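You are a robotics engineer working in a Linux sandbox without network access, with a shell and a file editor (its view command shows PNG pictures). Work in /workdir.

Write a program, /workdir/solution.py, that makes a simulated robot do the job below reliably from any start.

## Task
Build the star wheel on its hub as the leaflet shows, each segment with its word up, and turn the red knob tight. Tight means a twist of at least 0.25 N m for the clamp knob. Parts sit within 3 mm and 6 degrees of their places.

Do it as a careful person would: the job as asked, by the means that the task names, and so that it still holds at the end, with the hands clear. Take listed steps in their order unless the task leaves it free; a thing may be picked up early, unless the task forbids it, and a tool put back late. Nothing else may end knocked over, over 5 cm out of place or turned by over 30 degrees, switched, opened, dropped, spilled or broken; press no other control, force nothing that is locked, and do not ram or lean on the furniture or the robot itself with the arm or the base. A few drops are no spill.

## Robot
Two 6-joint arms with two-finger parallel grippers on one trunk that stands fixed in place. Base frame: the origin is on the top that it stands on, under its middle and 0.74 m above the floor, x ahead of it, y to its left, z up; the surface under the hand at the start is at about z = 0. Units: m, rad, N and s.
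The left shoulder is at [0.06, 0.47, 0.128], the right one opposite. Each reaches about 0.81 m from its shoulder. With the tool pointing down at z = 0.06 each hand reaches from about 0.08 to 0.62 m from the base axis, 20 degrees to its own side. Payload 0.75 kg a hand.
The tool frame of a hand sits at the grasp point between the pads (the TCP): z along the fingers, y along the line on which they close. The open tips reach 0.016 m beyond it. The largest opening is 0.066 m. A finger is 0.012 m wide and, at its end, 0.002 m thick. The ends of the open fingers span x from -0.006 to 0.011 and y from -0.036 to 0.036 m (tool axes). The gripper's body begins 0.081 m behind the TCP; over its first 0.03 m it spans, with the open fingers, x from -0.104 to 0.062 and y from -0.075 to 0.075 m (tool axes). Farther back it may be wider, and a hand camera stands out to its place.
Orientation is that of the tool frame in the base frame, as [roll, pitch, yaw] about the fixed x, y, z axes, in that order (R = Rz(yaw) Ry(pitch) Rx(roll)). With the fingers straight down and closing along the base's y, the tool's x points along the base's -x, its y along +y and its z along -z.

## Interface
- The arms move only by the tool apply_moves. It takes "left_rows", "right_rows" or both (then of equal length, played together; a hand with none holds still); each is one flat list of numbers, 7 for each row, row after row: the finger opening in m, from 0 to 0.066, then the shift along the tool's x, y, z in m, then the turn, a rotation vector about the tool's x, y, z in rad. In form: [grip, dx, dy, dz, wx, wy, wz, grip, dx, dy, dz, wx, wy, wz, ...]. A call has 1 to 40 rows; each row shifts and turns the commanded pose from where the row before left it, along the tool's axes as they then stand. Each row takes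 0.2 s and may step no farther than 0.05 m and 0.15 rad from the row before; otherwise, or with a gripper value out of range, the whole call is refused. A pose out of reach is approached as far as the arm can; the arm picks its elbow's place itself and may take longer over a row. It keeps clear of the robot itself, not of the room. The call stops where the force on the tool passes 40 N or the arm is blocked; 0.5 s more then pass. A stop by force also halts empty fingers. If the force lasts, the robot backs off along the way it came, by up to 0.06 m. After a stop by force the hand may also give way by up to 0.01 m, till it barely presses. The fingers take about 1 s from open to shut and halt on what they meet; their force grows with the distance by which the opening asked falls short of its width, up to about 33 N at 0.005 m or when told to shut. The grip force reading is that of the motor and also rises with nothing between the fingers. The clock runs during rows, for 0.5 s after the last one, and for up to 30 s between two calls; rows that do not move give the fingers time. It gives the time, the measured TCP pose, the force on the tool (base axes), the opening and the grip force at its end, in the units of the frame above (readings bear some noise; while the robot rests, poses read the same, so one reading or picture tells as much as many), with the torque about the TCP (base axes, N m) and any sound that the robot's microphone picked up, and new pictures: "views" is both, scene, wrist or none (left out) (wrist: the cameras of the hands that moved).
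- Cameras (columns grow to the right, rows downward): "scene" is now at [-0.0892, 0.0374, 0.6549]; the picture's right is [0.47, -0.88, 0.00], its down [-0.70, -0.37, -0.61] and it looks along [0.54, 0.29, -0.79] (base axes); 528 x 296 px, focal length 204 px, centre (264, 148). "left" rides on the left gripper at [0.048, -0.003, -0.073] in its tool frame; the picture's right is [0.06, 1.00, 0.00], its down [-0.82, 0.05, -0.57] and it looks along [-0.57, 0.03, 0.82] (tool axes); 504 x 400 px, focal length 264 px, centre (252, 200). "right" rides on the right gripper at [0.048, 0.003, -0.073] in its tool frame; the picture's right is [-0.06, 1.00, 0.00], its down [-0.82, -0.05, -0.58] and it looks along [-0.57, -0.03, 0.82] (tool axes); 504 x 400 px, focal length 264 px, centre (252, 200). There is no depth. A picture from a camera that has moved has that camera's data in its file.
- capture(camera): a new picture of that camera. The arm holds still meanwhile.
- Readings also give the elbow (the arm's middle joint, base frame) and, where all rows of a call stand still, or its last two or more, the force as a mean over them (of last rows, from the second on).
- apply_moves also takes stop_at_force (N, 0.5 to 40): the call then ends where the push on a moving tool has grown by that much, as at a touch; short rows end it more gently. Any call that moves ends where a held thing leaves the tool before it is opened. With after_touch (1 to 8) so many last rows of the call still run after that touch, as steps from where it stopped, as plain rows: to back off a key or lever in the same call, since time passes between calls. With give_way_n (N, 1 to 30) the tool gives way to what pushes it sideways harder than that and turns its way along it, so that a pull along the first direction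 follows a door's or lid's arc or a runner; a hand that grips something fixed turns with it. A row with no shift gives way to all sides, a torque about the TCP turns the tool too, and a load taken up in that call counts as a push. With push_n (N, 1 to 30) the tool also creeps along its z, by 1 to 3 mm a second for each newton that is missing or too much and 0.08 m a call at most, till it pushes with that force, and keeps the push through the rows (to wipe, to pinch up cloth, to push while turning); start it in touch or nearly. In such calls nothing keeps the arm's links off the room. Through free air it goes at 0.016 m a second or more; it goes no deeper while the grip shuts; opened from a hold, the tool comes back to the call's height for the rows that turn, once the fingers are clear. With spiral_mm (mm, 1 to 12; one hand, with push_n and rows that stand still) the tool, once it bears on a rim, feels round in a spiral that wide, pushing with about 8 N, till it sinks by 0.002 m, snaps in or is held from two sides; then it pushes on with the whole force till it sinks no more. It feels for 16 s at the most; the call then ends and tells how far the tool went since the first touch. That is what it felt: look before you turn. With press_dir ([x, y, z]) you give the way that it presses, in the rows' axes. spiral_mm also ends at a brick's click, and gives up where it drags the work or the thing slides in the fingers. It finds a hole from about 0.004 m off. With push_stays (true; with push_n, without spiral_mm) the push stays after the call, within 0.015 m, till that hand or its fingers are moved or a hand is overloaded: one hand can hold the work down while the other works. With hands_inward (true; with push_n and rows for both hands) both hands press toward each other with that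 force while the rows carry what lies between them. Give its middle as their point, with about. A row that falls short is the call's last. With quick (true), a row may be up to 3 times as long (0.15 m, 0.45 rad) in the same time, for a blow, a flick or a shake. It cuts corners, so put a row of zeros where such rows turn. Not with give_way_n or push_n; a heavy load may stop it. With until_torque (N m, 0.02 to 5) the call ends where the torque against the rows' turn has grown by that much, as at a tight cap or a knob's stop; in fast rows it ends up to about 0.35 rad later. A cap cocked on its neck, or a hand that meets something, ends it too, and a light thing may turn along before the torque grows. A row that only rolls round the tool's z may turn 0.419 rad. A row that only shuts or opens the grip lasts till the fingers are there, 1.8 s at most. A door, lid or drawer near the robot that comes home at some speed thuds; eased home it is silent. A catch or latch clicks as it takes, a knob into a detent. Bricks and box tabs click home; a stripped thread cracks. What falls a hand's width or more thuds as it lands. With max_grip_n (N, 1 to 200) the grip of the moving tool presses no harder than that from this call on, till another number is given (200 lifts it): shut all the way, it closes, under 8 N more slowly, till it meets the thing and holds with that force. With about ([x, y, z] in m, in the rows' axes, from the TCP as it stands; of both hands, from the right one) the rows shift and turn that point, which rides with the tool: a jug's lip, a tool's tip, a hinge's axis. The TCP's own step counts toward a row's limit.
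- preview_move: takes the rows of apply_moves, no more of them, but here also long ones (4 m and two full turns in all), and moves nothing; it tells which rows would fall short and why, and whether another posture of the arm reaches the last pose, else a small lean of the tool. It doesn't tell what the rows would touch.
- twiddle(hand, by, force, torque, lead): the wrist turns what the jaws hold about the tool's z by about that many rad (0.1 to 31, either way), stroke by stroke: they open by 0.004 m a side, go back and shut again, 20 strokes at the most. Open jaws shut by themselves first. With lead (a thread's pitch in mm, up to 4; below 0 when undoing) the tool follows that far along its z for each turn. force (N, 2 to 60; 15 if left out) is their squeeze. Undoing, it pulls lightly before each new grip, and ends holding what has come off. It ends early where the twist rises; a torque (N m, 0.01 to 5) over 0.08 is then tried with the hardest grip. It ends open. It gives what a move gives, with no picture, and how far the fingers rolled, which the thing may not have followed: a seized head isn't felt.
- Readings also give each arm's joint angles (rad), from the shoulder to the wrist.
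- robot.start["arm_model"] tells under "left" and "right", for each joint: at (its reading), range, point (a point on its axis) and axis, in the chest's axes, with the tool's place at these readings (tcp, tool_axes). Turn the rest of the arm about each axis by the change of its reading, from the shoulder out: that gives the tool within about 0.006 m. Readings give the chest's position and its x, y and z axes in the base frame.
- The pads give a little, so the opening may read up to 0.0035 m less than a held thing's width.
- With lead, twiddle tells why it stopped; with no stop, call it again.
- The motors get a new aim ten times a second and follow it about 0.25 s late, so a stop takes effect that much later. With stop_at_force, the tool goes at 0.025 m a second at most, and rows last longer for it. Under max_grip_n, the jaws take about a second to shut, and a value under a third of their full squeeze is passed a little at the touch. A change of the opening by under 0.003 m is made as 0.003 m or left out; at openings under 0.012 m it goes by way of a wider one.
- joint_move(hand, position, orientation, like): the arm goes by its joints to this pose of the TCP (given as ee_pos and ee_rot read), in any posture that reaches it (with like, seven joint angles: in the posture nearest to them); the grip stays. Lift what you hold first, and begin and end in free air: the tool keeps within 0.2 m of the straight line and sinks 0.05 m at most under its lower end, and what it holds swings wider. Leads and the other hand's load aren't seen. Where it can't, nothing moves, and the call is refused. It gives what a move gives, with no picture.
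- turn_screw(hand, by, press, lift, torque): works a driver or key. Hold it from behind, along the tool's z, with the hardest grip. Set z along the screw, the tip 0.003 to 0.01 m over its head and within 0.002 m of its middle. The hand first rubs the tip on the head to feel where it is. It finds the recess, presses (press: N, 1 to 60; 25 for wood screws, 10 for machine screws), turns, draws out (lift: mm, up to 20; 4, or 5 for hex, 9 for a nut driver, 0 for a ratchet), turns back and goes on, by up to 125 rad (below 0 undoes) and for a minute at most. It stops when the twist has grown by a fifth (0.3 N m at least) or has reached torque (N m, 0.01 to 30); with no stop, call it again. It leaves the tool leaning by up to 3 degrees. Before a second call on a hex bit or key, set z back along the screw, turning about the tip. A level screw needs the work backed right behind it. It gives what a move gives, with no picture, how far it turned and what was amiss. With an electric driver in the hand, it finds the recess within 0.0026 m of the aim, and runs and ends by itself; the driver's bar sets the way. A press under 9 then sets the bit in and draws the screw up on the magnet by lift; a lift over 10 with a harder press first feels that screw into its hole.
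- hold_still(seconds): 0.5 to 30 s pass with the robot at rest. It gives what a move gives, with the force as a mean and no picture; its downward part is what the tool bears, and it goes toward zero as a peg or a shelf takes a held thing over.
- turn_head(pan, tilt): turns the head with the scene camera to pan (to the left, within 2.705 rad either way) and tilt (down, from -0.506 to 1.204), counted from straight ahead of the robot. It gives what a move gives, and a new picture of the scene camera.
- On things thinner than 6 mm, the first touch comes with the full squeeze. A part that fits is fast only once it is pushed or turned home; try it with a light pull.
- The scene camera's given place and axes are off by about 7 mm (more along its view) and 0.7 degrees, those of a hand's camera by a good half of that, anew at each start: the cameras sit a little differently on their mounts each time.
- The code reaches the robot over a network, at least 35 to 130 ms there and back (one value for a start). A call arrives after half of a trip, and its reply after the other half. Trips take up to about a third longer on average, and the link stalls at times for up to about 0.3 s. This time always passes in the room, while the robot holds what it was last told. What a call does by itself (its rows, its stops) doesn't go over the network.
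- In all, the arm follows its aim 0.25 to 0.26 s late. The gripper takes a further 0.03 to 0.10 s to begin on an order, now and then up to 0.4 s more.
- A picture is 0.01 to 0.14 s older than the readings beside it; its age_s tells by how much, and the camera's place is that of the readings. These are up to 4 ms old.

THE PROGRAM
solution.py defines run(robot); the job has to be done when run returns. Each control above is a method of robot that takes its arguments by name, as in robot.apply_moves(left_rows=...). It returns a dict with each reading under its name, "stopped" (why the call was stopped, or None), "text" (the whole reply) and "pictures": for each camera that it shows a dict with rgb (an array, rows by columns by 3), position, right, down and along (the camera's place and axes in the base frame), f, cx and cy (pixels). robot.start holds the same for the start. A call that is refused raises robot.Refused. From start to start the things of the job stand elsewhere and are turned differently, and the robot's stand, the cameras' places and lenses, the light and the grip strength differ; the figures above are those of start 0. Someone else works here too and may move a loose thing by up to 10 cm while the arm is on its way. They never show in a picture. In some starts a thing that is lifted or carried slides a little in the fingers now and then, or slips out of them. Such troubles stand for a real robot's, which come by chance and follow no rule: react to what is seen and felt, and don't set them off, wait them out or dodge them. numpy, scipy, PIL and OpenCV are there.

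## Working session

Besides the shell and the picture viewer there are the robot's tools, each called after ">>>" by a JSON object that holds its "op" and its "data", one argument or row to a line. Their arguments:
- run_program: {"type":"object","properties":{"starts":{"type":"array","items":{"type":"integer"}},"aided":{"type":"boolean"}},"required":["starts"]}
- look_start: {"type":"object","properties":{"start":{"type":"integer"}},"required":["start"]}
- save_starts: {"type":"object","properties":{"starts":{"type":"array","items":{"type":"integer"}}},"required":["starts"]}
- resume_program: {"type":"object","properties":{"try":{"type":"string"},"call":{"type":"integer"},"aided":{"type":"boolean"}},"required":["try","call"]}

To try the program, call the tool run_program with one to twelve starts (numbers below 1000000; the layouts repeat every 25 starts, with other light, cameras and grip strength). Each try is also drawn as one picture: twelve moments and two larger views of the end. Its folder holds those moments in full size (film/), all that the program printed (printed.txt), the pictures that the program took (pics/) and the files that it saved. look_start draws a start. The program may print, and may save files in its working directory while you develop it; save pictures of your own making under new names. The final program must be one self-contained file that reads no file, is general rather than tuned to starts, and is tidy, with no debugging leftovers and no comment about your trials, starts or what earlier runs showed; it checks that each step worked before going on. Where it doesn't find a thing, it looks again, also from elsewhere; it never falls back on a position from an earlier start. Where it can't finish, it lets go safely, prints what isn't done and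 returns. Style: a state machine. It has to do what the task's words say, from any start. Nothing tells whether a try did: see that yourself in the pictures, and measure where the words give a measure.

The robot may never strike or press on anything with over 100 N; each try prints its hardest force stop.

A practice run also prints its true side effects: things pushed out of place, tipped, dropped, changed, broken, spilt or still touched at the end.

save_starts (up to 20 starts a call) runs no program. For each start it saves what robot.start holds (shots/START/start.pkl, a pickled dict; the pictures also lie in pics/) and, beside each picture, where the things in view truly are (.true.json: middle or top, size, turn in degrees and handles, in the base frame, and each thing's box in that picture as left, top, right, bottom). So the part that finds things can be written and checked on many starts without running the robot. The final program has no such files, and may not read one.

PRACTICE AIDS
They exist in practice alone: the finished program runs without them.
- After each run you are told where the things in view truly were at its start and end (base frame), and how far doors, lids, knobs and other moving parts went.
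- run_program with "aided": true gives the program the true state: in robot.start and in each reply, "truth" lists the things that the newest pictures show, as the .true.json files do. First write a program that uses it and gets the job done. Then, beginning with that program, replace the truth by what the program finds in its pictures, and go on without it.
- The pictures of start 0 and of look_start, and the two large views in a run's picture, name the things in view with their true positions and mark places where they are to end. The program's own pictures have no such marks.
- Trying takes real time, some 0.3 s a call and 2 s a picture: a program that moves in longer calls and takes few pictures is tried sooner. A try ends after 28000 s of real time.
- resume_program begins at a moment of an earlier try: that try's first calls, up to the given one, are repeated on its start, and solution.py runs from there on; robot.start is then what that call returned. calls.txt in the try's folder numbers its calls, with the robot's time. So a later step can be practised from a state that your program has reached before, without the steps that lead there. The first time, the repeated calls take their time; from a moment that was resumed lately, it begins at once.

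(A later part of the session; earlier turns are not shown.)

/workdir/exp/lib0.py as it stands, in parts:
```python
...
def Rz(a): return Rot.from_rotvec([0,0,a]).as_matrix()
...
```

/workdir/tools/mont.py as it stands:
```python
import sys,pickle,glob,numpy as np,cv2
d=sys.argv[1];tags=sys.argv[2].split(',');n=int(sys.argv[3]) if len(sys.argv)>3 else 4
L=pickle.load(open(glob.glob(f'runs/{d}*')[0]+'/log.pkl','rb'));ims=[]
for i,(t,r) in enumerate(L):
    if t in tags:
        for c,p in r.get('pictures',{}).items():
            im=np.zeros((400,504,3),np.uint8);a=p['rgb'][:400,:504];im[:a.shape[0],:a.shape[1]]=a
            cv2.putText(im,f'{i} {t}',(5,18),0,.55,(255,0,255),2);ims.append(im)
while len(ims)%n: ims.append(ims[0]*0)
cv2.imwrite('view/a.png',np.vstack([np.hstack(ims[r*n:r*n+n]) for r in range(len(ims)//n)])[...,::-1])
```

>>> {"op": "run_program", "data": {
  "starts": [0],
  "aided": true
}}

```text
start 0: the program ran to its end; ended at 67 s after 53 calls; force stops 0; side effects: none; picture: runs/006_start0/film.png
truly, at the start (base frame, m): star wheel hub middle [0.367, 0.235, 0.046], turned -53.0 degrees; green star segment middle [0.2, 0.386, 0.007], turned -172.0 degrees; spacer block middle [0.27, 0.095, 0.014], turned 113.0 degrees; white star segment middle [0.241, -0.02, 0.006], turned 11.0 degrees; green star segment middle [0.329, 0.411, 0.007], turned -95.0 degrees; spacer block middle [0.491, 0.273, 0.014], turned 17.0 degrees; white star segment middle [0.379, -0.009, 0.006], turned 100.0 degrees; green star segment middle [0.449, 0.434, 0.007], turned 112.0 degrees; spacer block middle [0.234, 0.19, 0.014], turned -166.0 degrees; white star segment middle [0.503, 0.03, 0.006], turned -89.0 degrees; clamp knob middle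 [0.498, 0.147, 0.018], turned 88.0 degrees; solenoid coil middle [0.396, -0.268, 0.015], turned -90.0 degrees; valve island leaflet middle [0.666, -0.452, 0.133], turned -90.0 degrees; blue valve middle [0.292, -0.268, 0.013], turned -90.0 degrees; fittings block middle [0.432, -0.698, 0.01], turned -90.0 degrees; pressure gauge middle [0.46, -0.733, 0.039], turned -90.0 degrees
truly, at the end (base frame, m): star wheel hub middle [0.367, 0.235, 0.046], turned -53.0 degrees; green star segment middle [0.2, 0.386, 0.007], turned -172.0 degrees; spacer block middle [0.27, 0.095, 0.014], turned 113.0 degrees; white star segment middle [0.241, -0.02, 0.006], turned 11.0 degrees; green star segment middle [0.329, 0.411, 0.007], turned -95.0 degrees; spacer block middle [0.491, 0.273, 0.014], turned 17.0 degrees; white star segment middle [0.379, -0.009, 0.006], turned 100.0 degrees; green star segment middle [0.449, 0.434, 0.007], turned 112.0 degrees; spacer block middle [0.234, 0.19, 0.014], turned -166.0 degrees; white star segment middle [0.503, 0.03, 0.006], turned -89.0 degrees; clamp knob middle [0.498, 0.147, 0.018], turned 88.0 degrees; green valve middle [0.292, -0.148, 0.013], turned -90.0 degrees; solenoid coil middle [0.396, -0.148, 0.015], turned -90.0 degrees; red valve middle [0.292, -0.208, 0.013], turned -90.0 degrees; solenoid coil middle [0.396, -0.208, 0.015], turned -90.0 degrees; blue valve middle [0.292, -0.268, 0.013], turned -90.0 degrees
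7] err [-0.2  1.7 -9.8] [31.  0. -3.] F [0.4, -3.1, -0.9] [0.01, 0.05, 0.02] w 0.0659 0.0
 t 24.9 p [0.2219 0.0509 0.1397] err [  4.3   6.  -14.2] [41. -0. -3.] F [1.4, 0.2, -2.4] [-0.05, 0.01, 0.0] w 0.0659 0.0
 t 26.9 p [0.4402 0.1919 0.1721] err [-2.6  3.5  0.2] [19.  3. -6.] F [-3.6, 2.9, -0.8] [0.0, 0.01, -0.03] w 0.0659 0.1
 t 28.5 p [0.507  0.143  0.0986] err [ 0.1  0.7 -0.9] [13.  0. -3.] F [-6.4, 3.8, -1.5] [-0.05, 0.0, -0.01] w 0.0659 0.1
 t 30.6 p [0.4956 0.1526 0.0876] err [  1.6   4.  -12.4] [23. 17.  1.] F [4.8, -3.8, -0.2] [0.01, 0.06, -0.08] w 0.0659 0.1
 t 33.4 p [0.4774 0.1764 0.0812] err [ 0.2 -1.4 -8.3] [24. 12. -7.] F [2.8, -2.9, -0.7] [-0.03, 0.03, 0.02] w 0.0659 0.0
 t 34.9 p [0.4754 0.1809 0.0653] err [ 2.1 -2.2  3. ] [10. -6. -7.] F [0.6, -1.1, 0.2] [0.05, 0.01, 0.05] w 0.0659 0.0
 t 36.8 p [0.4437 0.1906 0.169 ] err [ 0.9  2.2 -2.9] [14.  5. -5.] F [-2.9, 1.6, -1.7] [0.01, -0.02, -0.02] w 0.0659 0.0
 t 38.6 p [0.5715 0.1166 0.2222] err [0. 0. 0.] [0. 0. 0.] F [-3.2, 1.8, -0.8] [-0.03, -0.03, -0.06] w 0.0659 0.1 left hand out of reach, approached as far as the arm can: row 5 (row 5: the arm is stretched; short by 0.005 m and 0.017 rad)
 t 39.9 p [0.6032 0.1784 0.2274] err [  3.2  -1.6 -12.6] [ 9. 19.  2.] F [7.4, -5.1, 2.1] [0.07, 0.05, -0.03] w 0.0659 0.1
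 t 42.1 p [0.3336 0.0994 0.1559] err [ 3.6 -0.6 -4.1] [13. -5.  2.] F [3.9, -3.8, -0.1] [0.03, -0.08, -0.04] w 0.0659 0.1
jm t 44.4 p [ 0.3308 -0.0557  0.2485] err [0. 0. 0.] [0. 0. 0.] F [0.4, 0.4, 0.5] [-0.01, 0.03, 0.06] w 0.0659 0.1
 t 48.1 p [0.3315 0.099  0.1552] err [ 1.5 -1.  -4.8] [ 9. -6. 10.] F [2.6, -2.3, 0.3] [0.04, -0.01, 0.05] w 0.0659 0.0
 t 54.4 p [0.3307 0.0994 0.1555] err [ 0.7 -0.6 -4.5] [ 9. -4. -7.] F [1.5, -0.4, 0.2] [0.04, -0.01, -0.07] w 0.0659 0.0
 t 55.5 p [0.327  0.0147 0.2126] err [-1.7 -1.1 -6.9] [-12.  10.   2.] F [-2.3, -1.8, 0.5] [-0.04, 0.03, 0.06] w 0.0659 0.1
 t 59.2 p [0.3314 0.0984 0.1559] err [ 1.4 -1.6 -4.1] [ 6. -9. 16.] F [1.4, -1.5, 0.3] [0.04, 0.03, 0.04] w 0.0659 0.1
 t 61.1 p [0.331  0.0983 0.156 ] err [ 1.  -1.7 -4. ] [ 6. -7. 16.] F [0.7, -1.2, -0.8] [-0.05, -0.06, 0.06] w 0.05 0.1
 t 62.9 p [0.3308 0.0984 0.1561] err [ 0.8 -1.6 -3.9] [ 4. -5. 13.] F [0.2, -1.5, 0.6] [-0.02, -0.03, 0.01] w 0.04 0.0
 t 64.7 p [0.3312 0.0988 0.1562] err [ 1.2 -1.2 -3.8] [ 7. -8. 12.] F [-0.1, 0.1, -0.7] [-0.04, 0.02, 0.05] w 0.03 0.1
 t 66.6 p [0.3304 0.099  0.1563] err [ 0.4 -1.  -3.7] [ 7. -5.  9.] F [-1.0, 0.6, -0.9] [-0.04, -0.1, 0.03] w 0.02 0.0
```

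```bash
cd /workdir; python3 tools/mont.py 006 spacer,white,knob,leaf 4; cp view/a.png view/b.png; python3 tools/mont.py 006 fing 3
```

```text
(no output)
```

View /workdir/view/b.png

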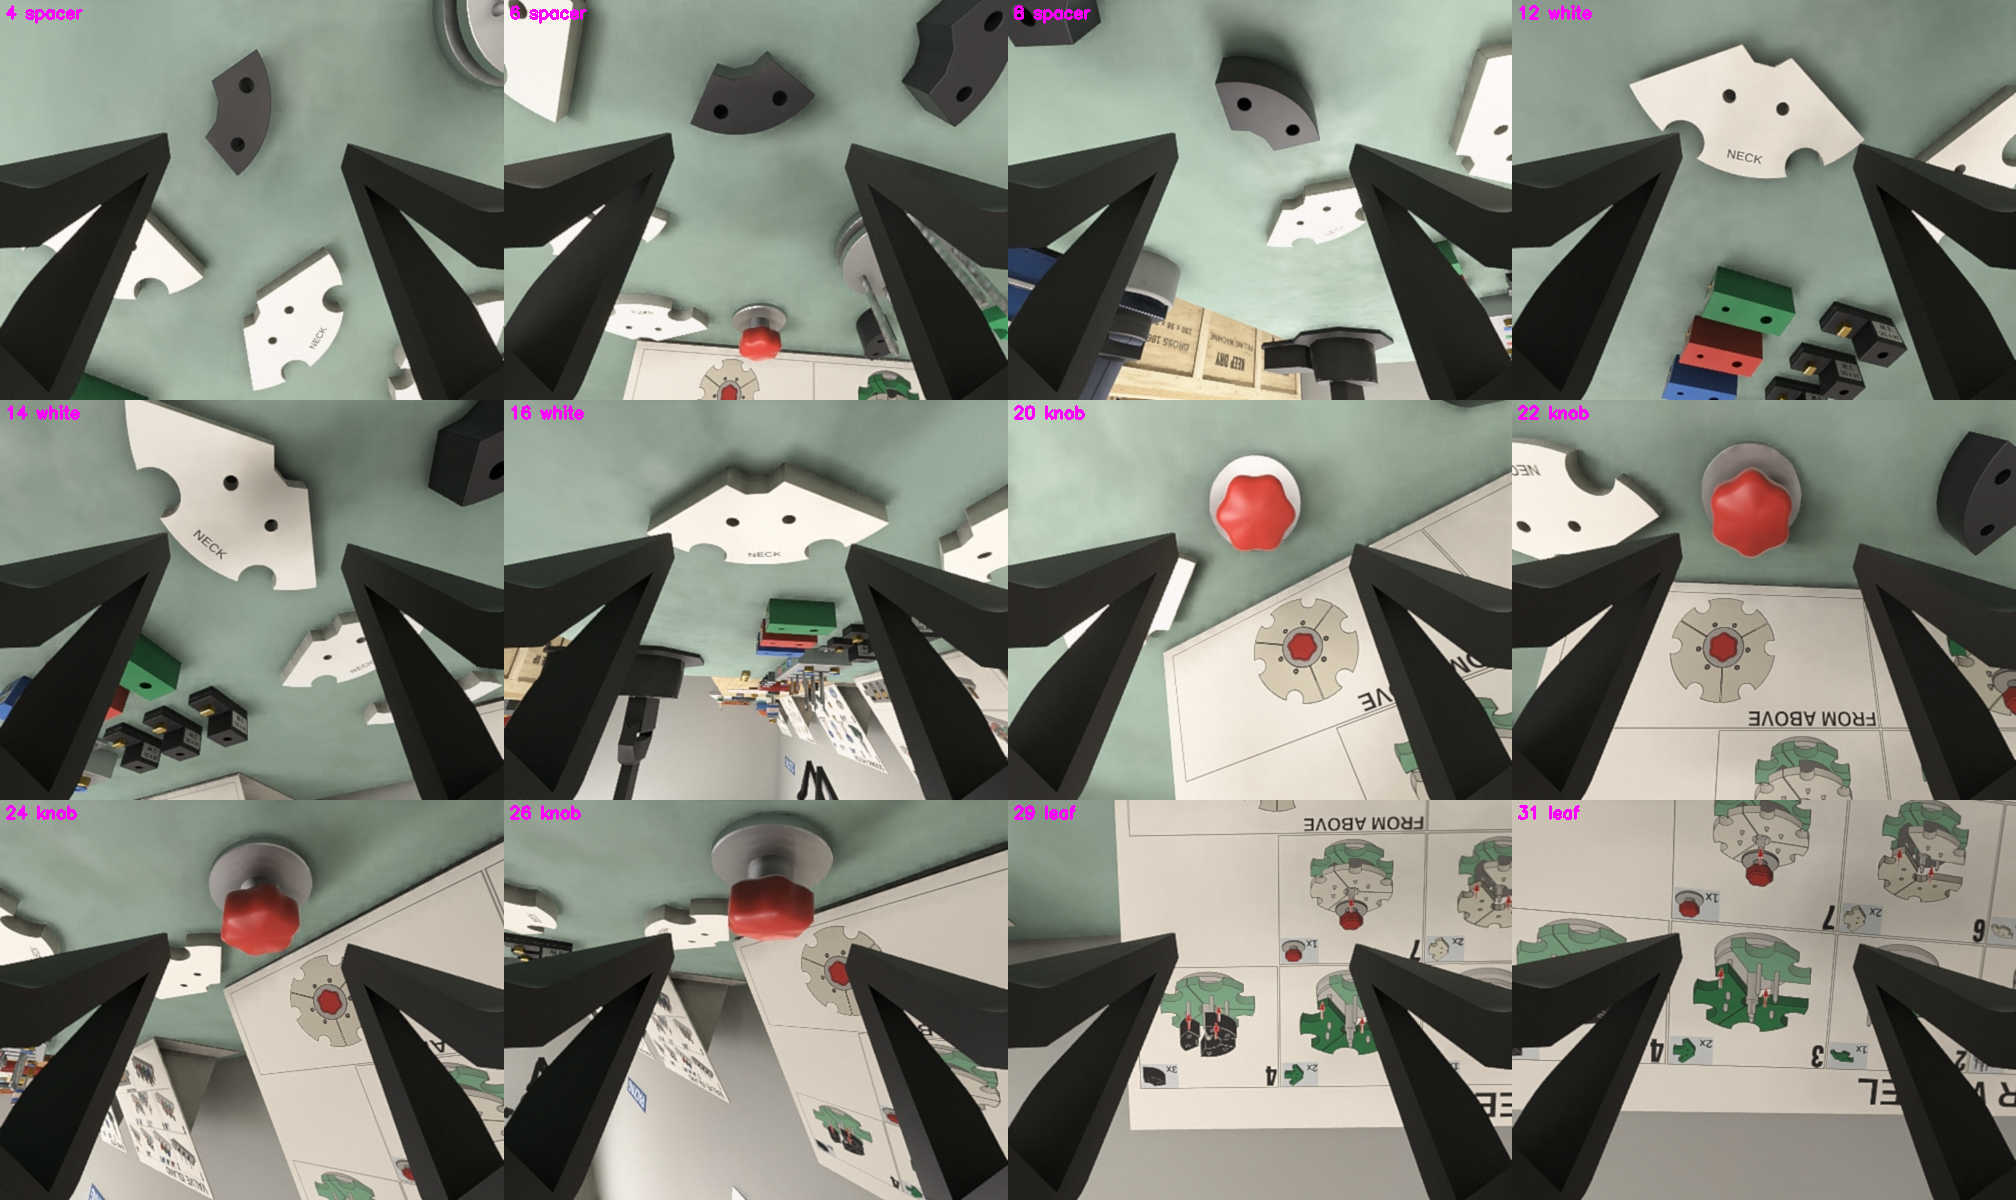

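View /workdir/view/a.png

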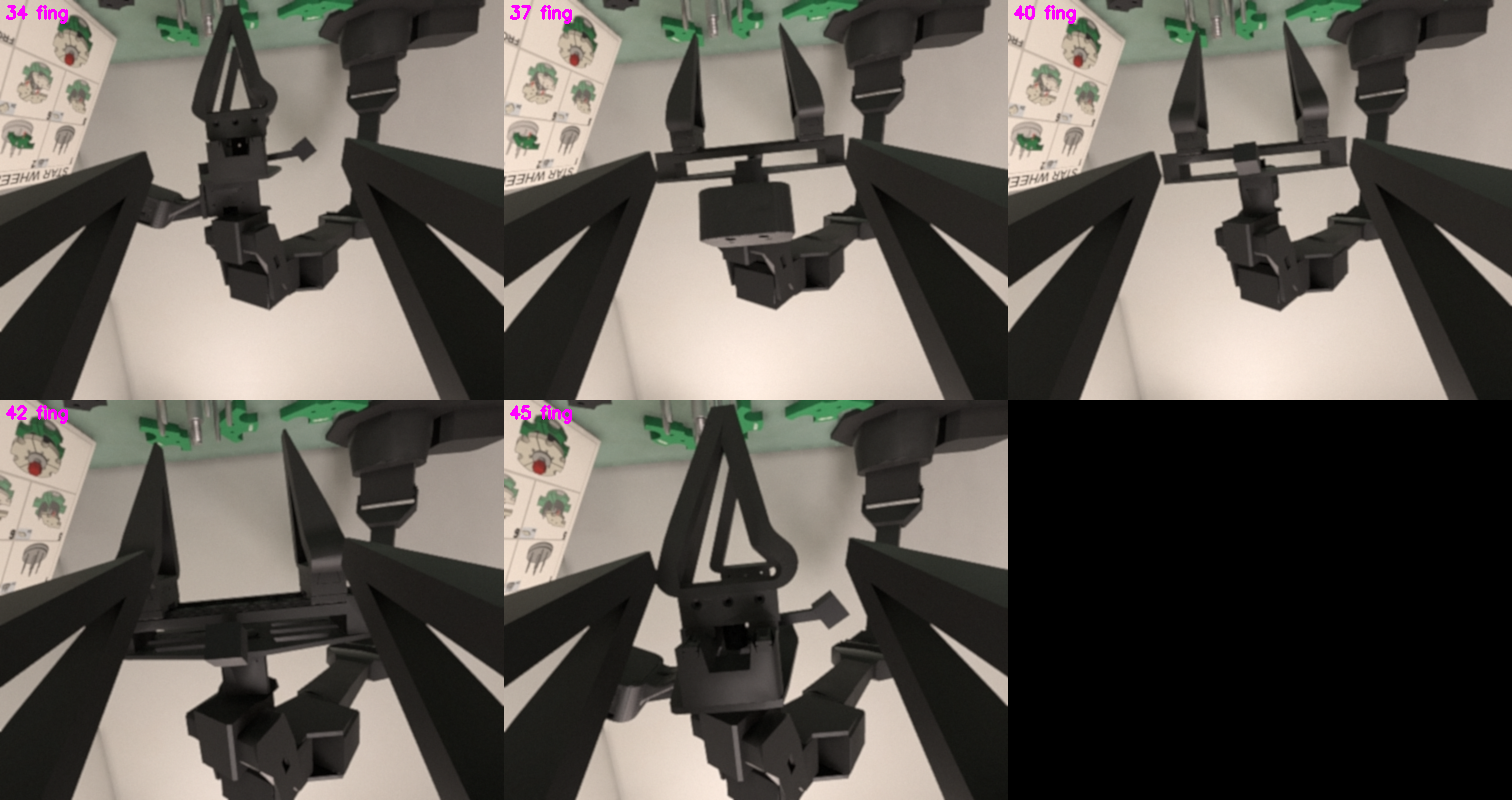

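```bash
cd /workdir; cat > tools/t4.py <<'E'
exec(open('exp/lib0.py').read());exec(open('exp/kin.py').read())
import cv2
L5=pickle.load(open('runs/005_start0/log.pkl','rb'));L6=pickle.load(open('runs/006_start0/log.pkl','rb'))
def ortho(p,c,yaw,res=0.00025,n=640):
    r,cc=np.mgrid[:n,:n]-n/2
    P=np.stack([-r*res,-cc*res,0*r],-1)@Rz(np.radians(yaw)).T+c-p['position']
    d=P@p['along'];u=P@p['right']/d*p['f']+p['cx'];v=P@p['down']/d*p['f']+p['cy']
    o=cv2.remap(p['rgb'],(u-.5).astype('f4'),(v-.5).astype('f4'),cv2.INTER_CUBIC)
    for k in range(0,n,40):
        o[k,::4]=(255,0,0);o[::4,k]=(255,0,0)
    return o
g=[r for t,r in L5 if t=='green' and r.get('pictures')]
h=[r for t,r in L5 if t=='hub' and r.get('pictures')]
t=[ortho(g[0]['pictures']['left'],[0.329,0.411,0.014],-95),ortho(L6[12][1]['pictures']['left'],[0.241,-0.02,0.012],11),ortho(L6[4][1]['pictures']['left'],[0.27,0.095,0.028],113),
ortho(h[0]['pictures']['left'],[0.367,0.235,0.018],-53),ortho(h[0]['pictures']['left'],[0.367,0.235,0.08],-53),ortho(L6[20][1]['pictures']['left'],[0.498,0.147,0.03],88)]
cv2.imwrite('view/a.png',np.vstack([np.hstack(t[:3]),np.hstack(t[3:])])[...,::-1])
hs=[r for t,r in L5 if t=='hubside' and r.get('pictures')]
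up=lambda a,x,y,w=200,h=200:cv2.resize(a[y:y+h,x:x+w],None,fx=4,fy=4,interpolation=cv2.INTER_CUBIC)[::-1,::-1]
cv2.imwrite('view/b.png',np.vstack([np.hstack([up(hs[0]['pictures']['left']['rgb'],150,0),up(h[3]['pictures']['left']['rgb'],160,0)]),np.hstack([up(g[2]['pictures']['left']['rgb'],130,180),up(L6[26][1]['pictures']['left']['rgb'],170,0)])])[...,::-1])
E
python3 tools/t4.py
```

```text
(no output)
```

View /workdir/view/a.png

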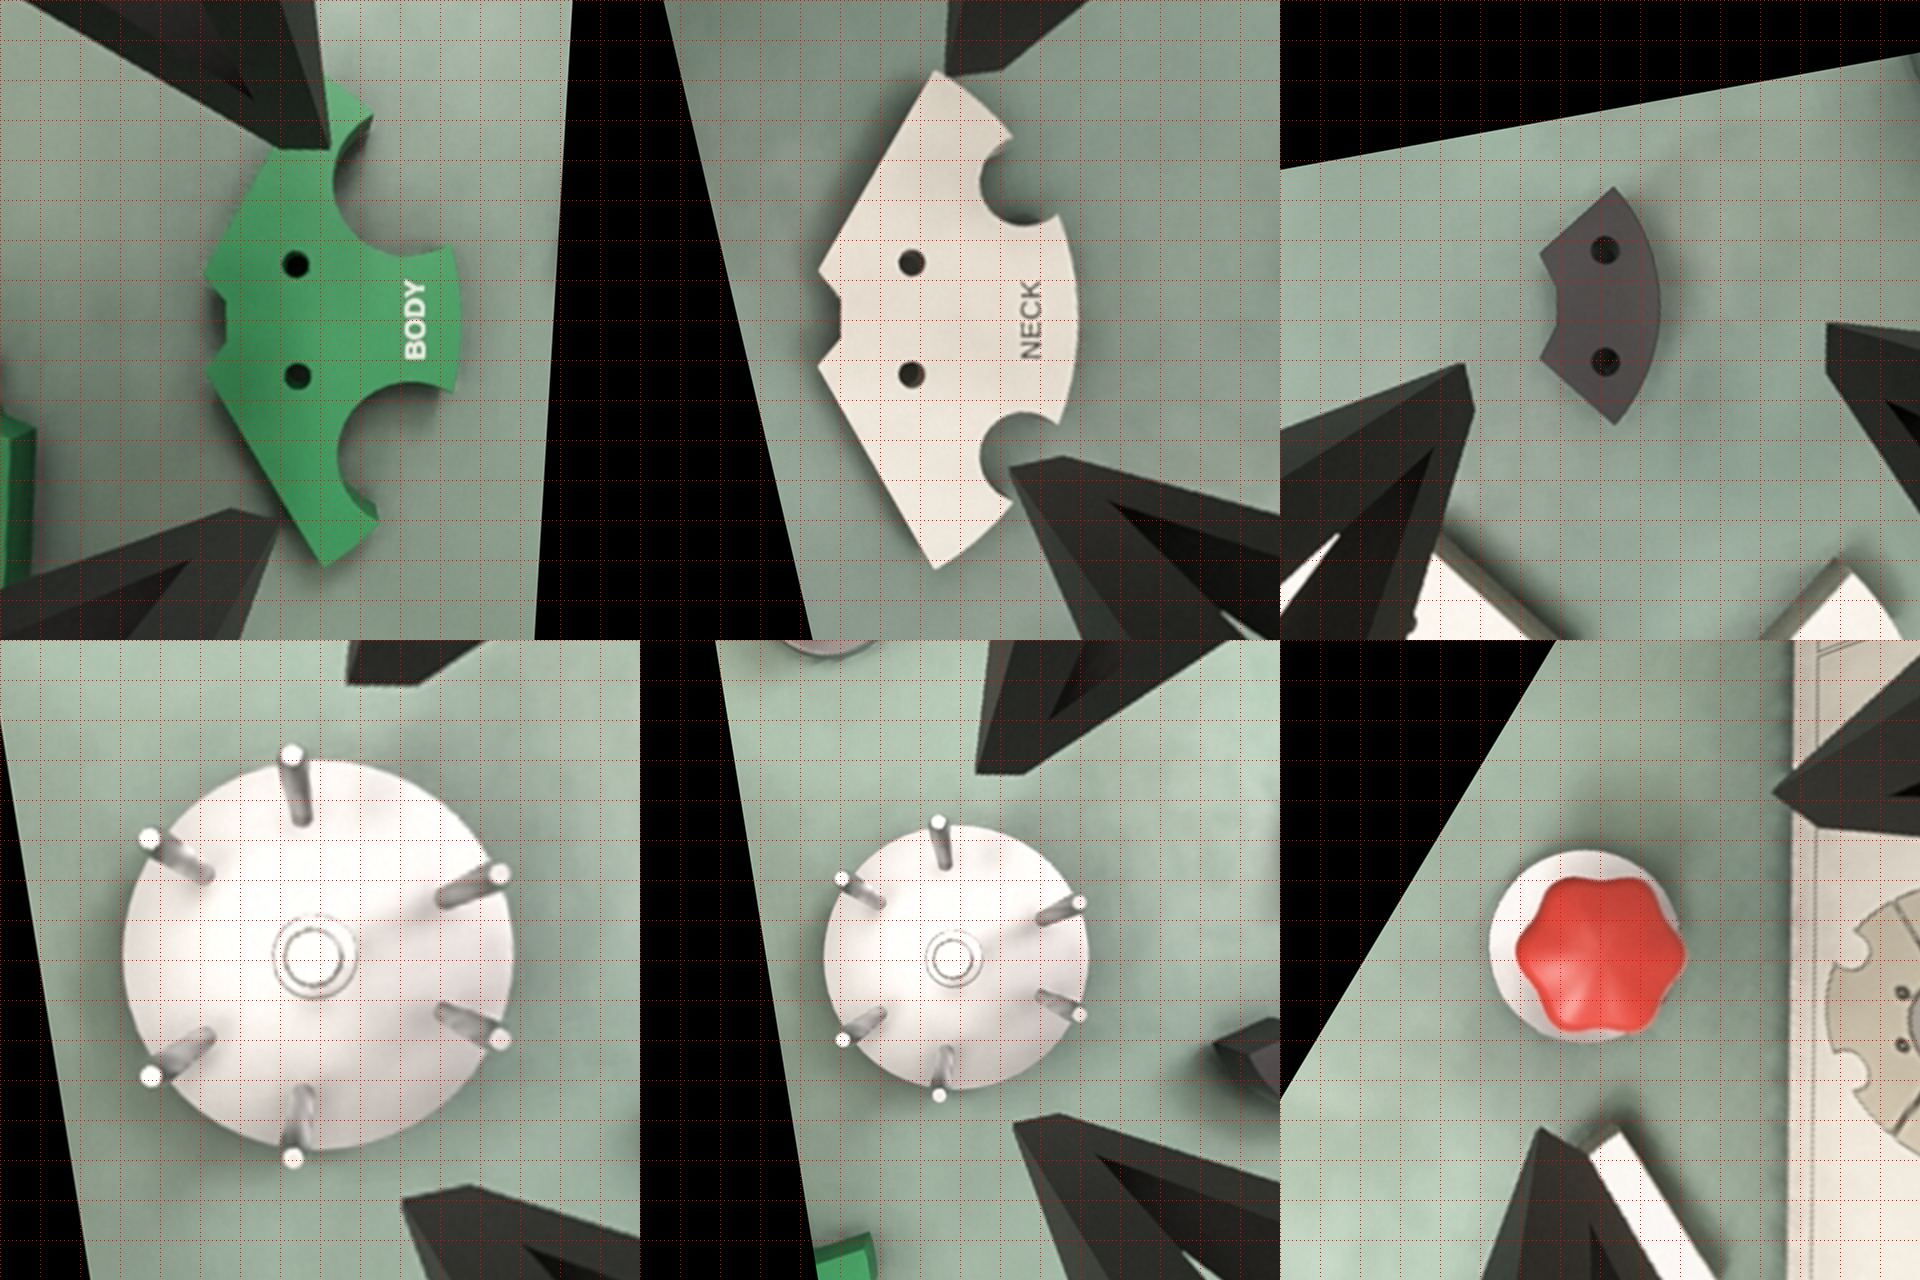

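View /workdir/view/b.png

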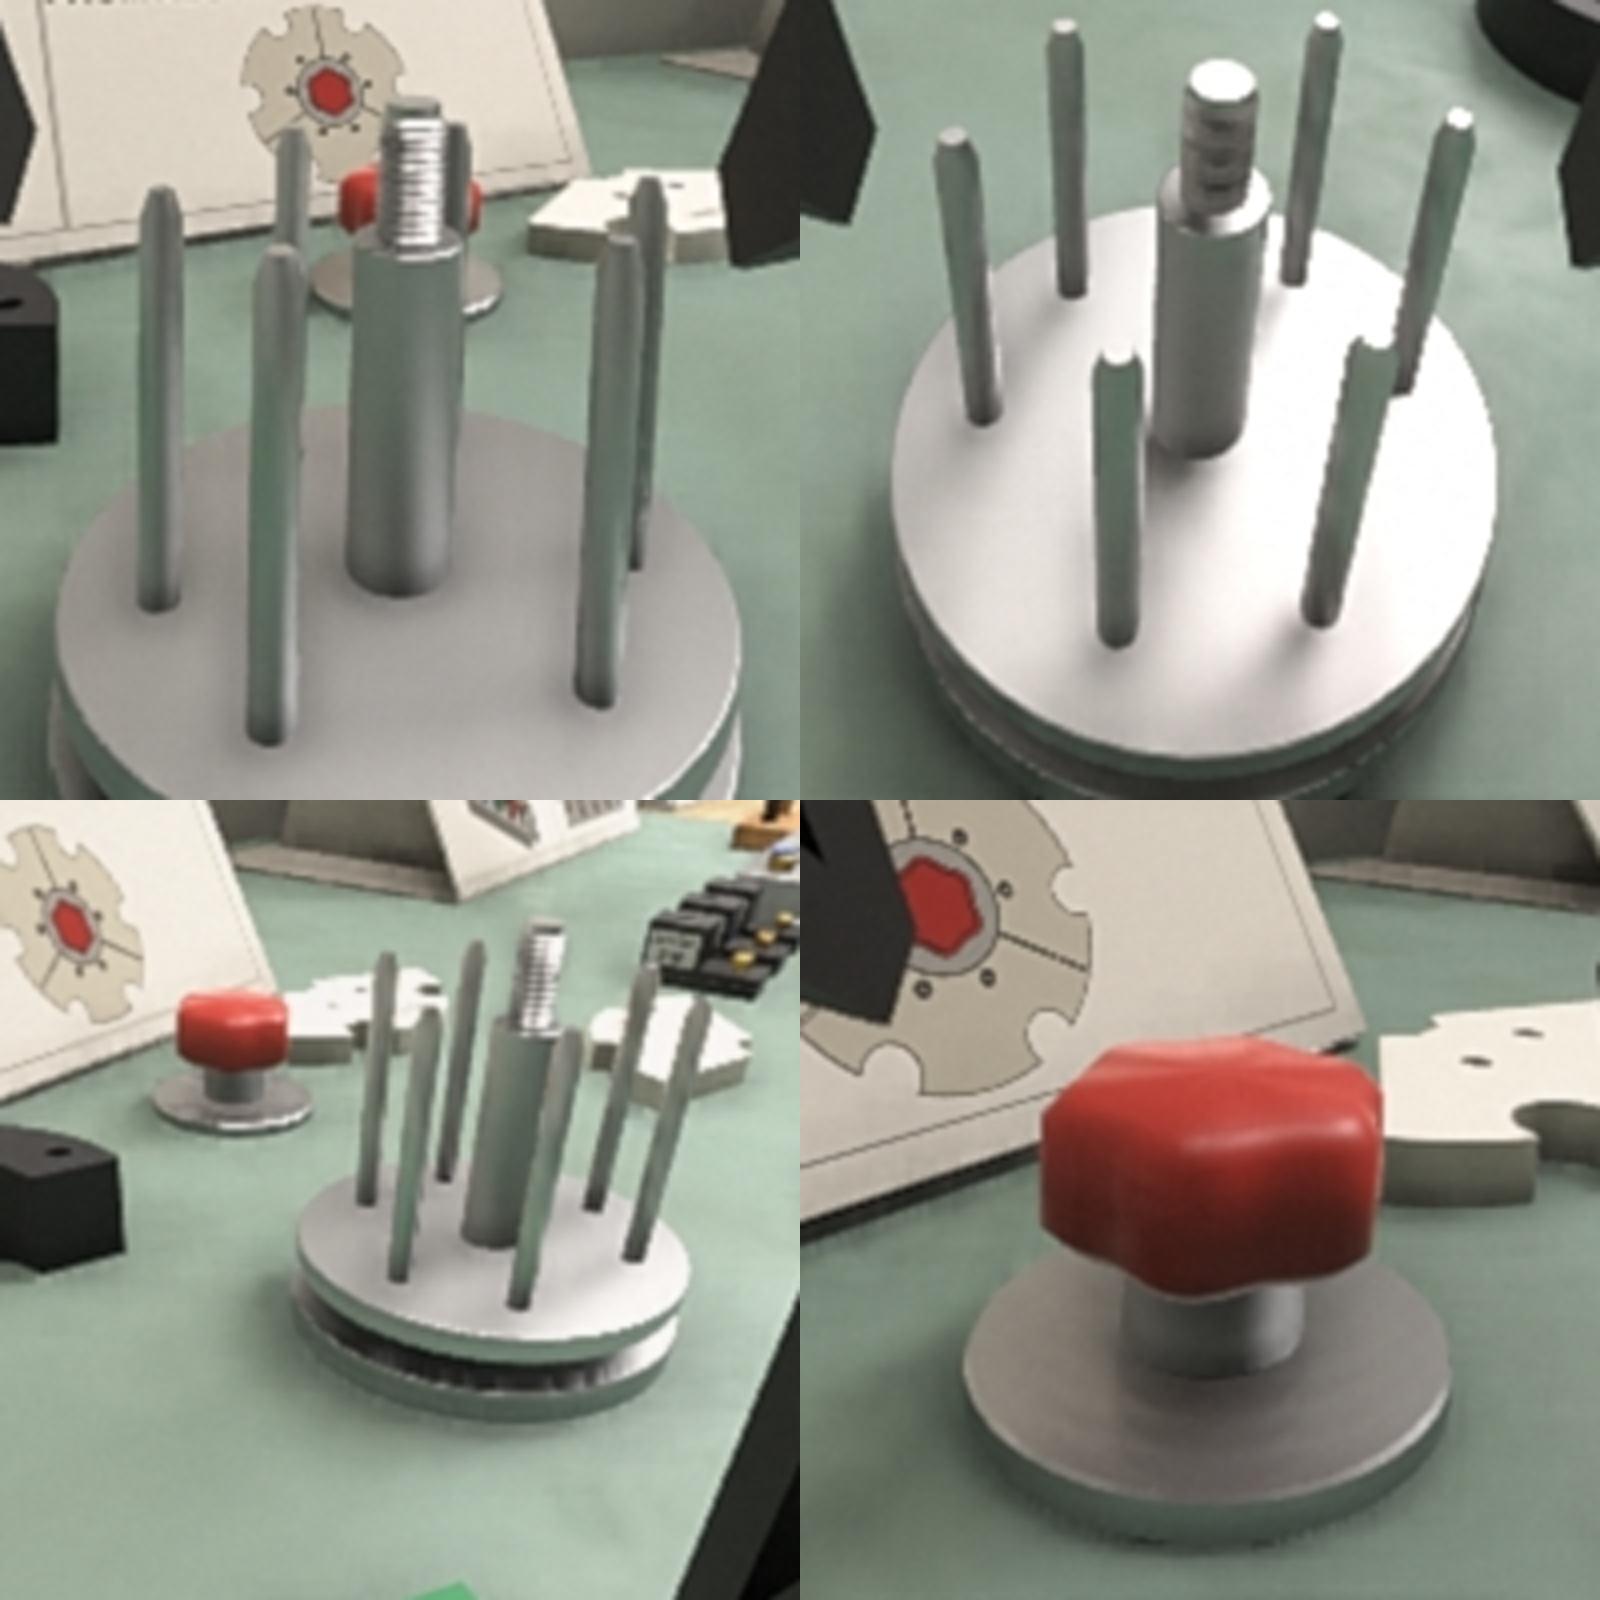

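```bash
cd /workdir; cat > tools/t5.py <<'E'
exec(open('exp/lib0.py').read());exec(open('exp/kin.py').read())
import cv2
L6=pickle.load(open('runs/006_start0/log.pkl','rb'))
G=[r for t,r in L6 if t=='grip'];G=[L6[4][1],G[0],G[2],G[3]]
t=[]
for r in G:
    a=r['pictures']['left']['rgb'];a=(255*(a/255.)**.55).astype('u1')
    o=cv2.resize(a,None,fx=2,fy=2,interpolation=cv2.INTER_CUBIC)
    for k in range(0,1008,100):
        o[::4,k]=(255,0,0)
        if k<800:o[k,::4]=(255,0,0)
    t.append(o);print(r['left_width'])
cv2.imwrite('view/a.png',np.vstack([np.hstack(t[:2]),np.hstack(t[2:])])[...,::-1])
E
python3 tools/t5.py
```

```text
0.0659
0.05
0.03
0.02
```

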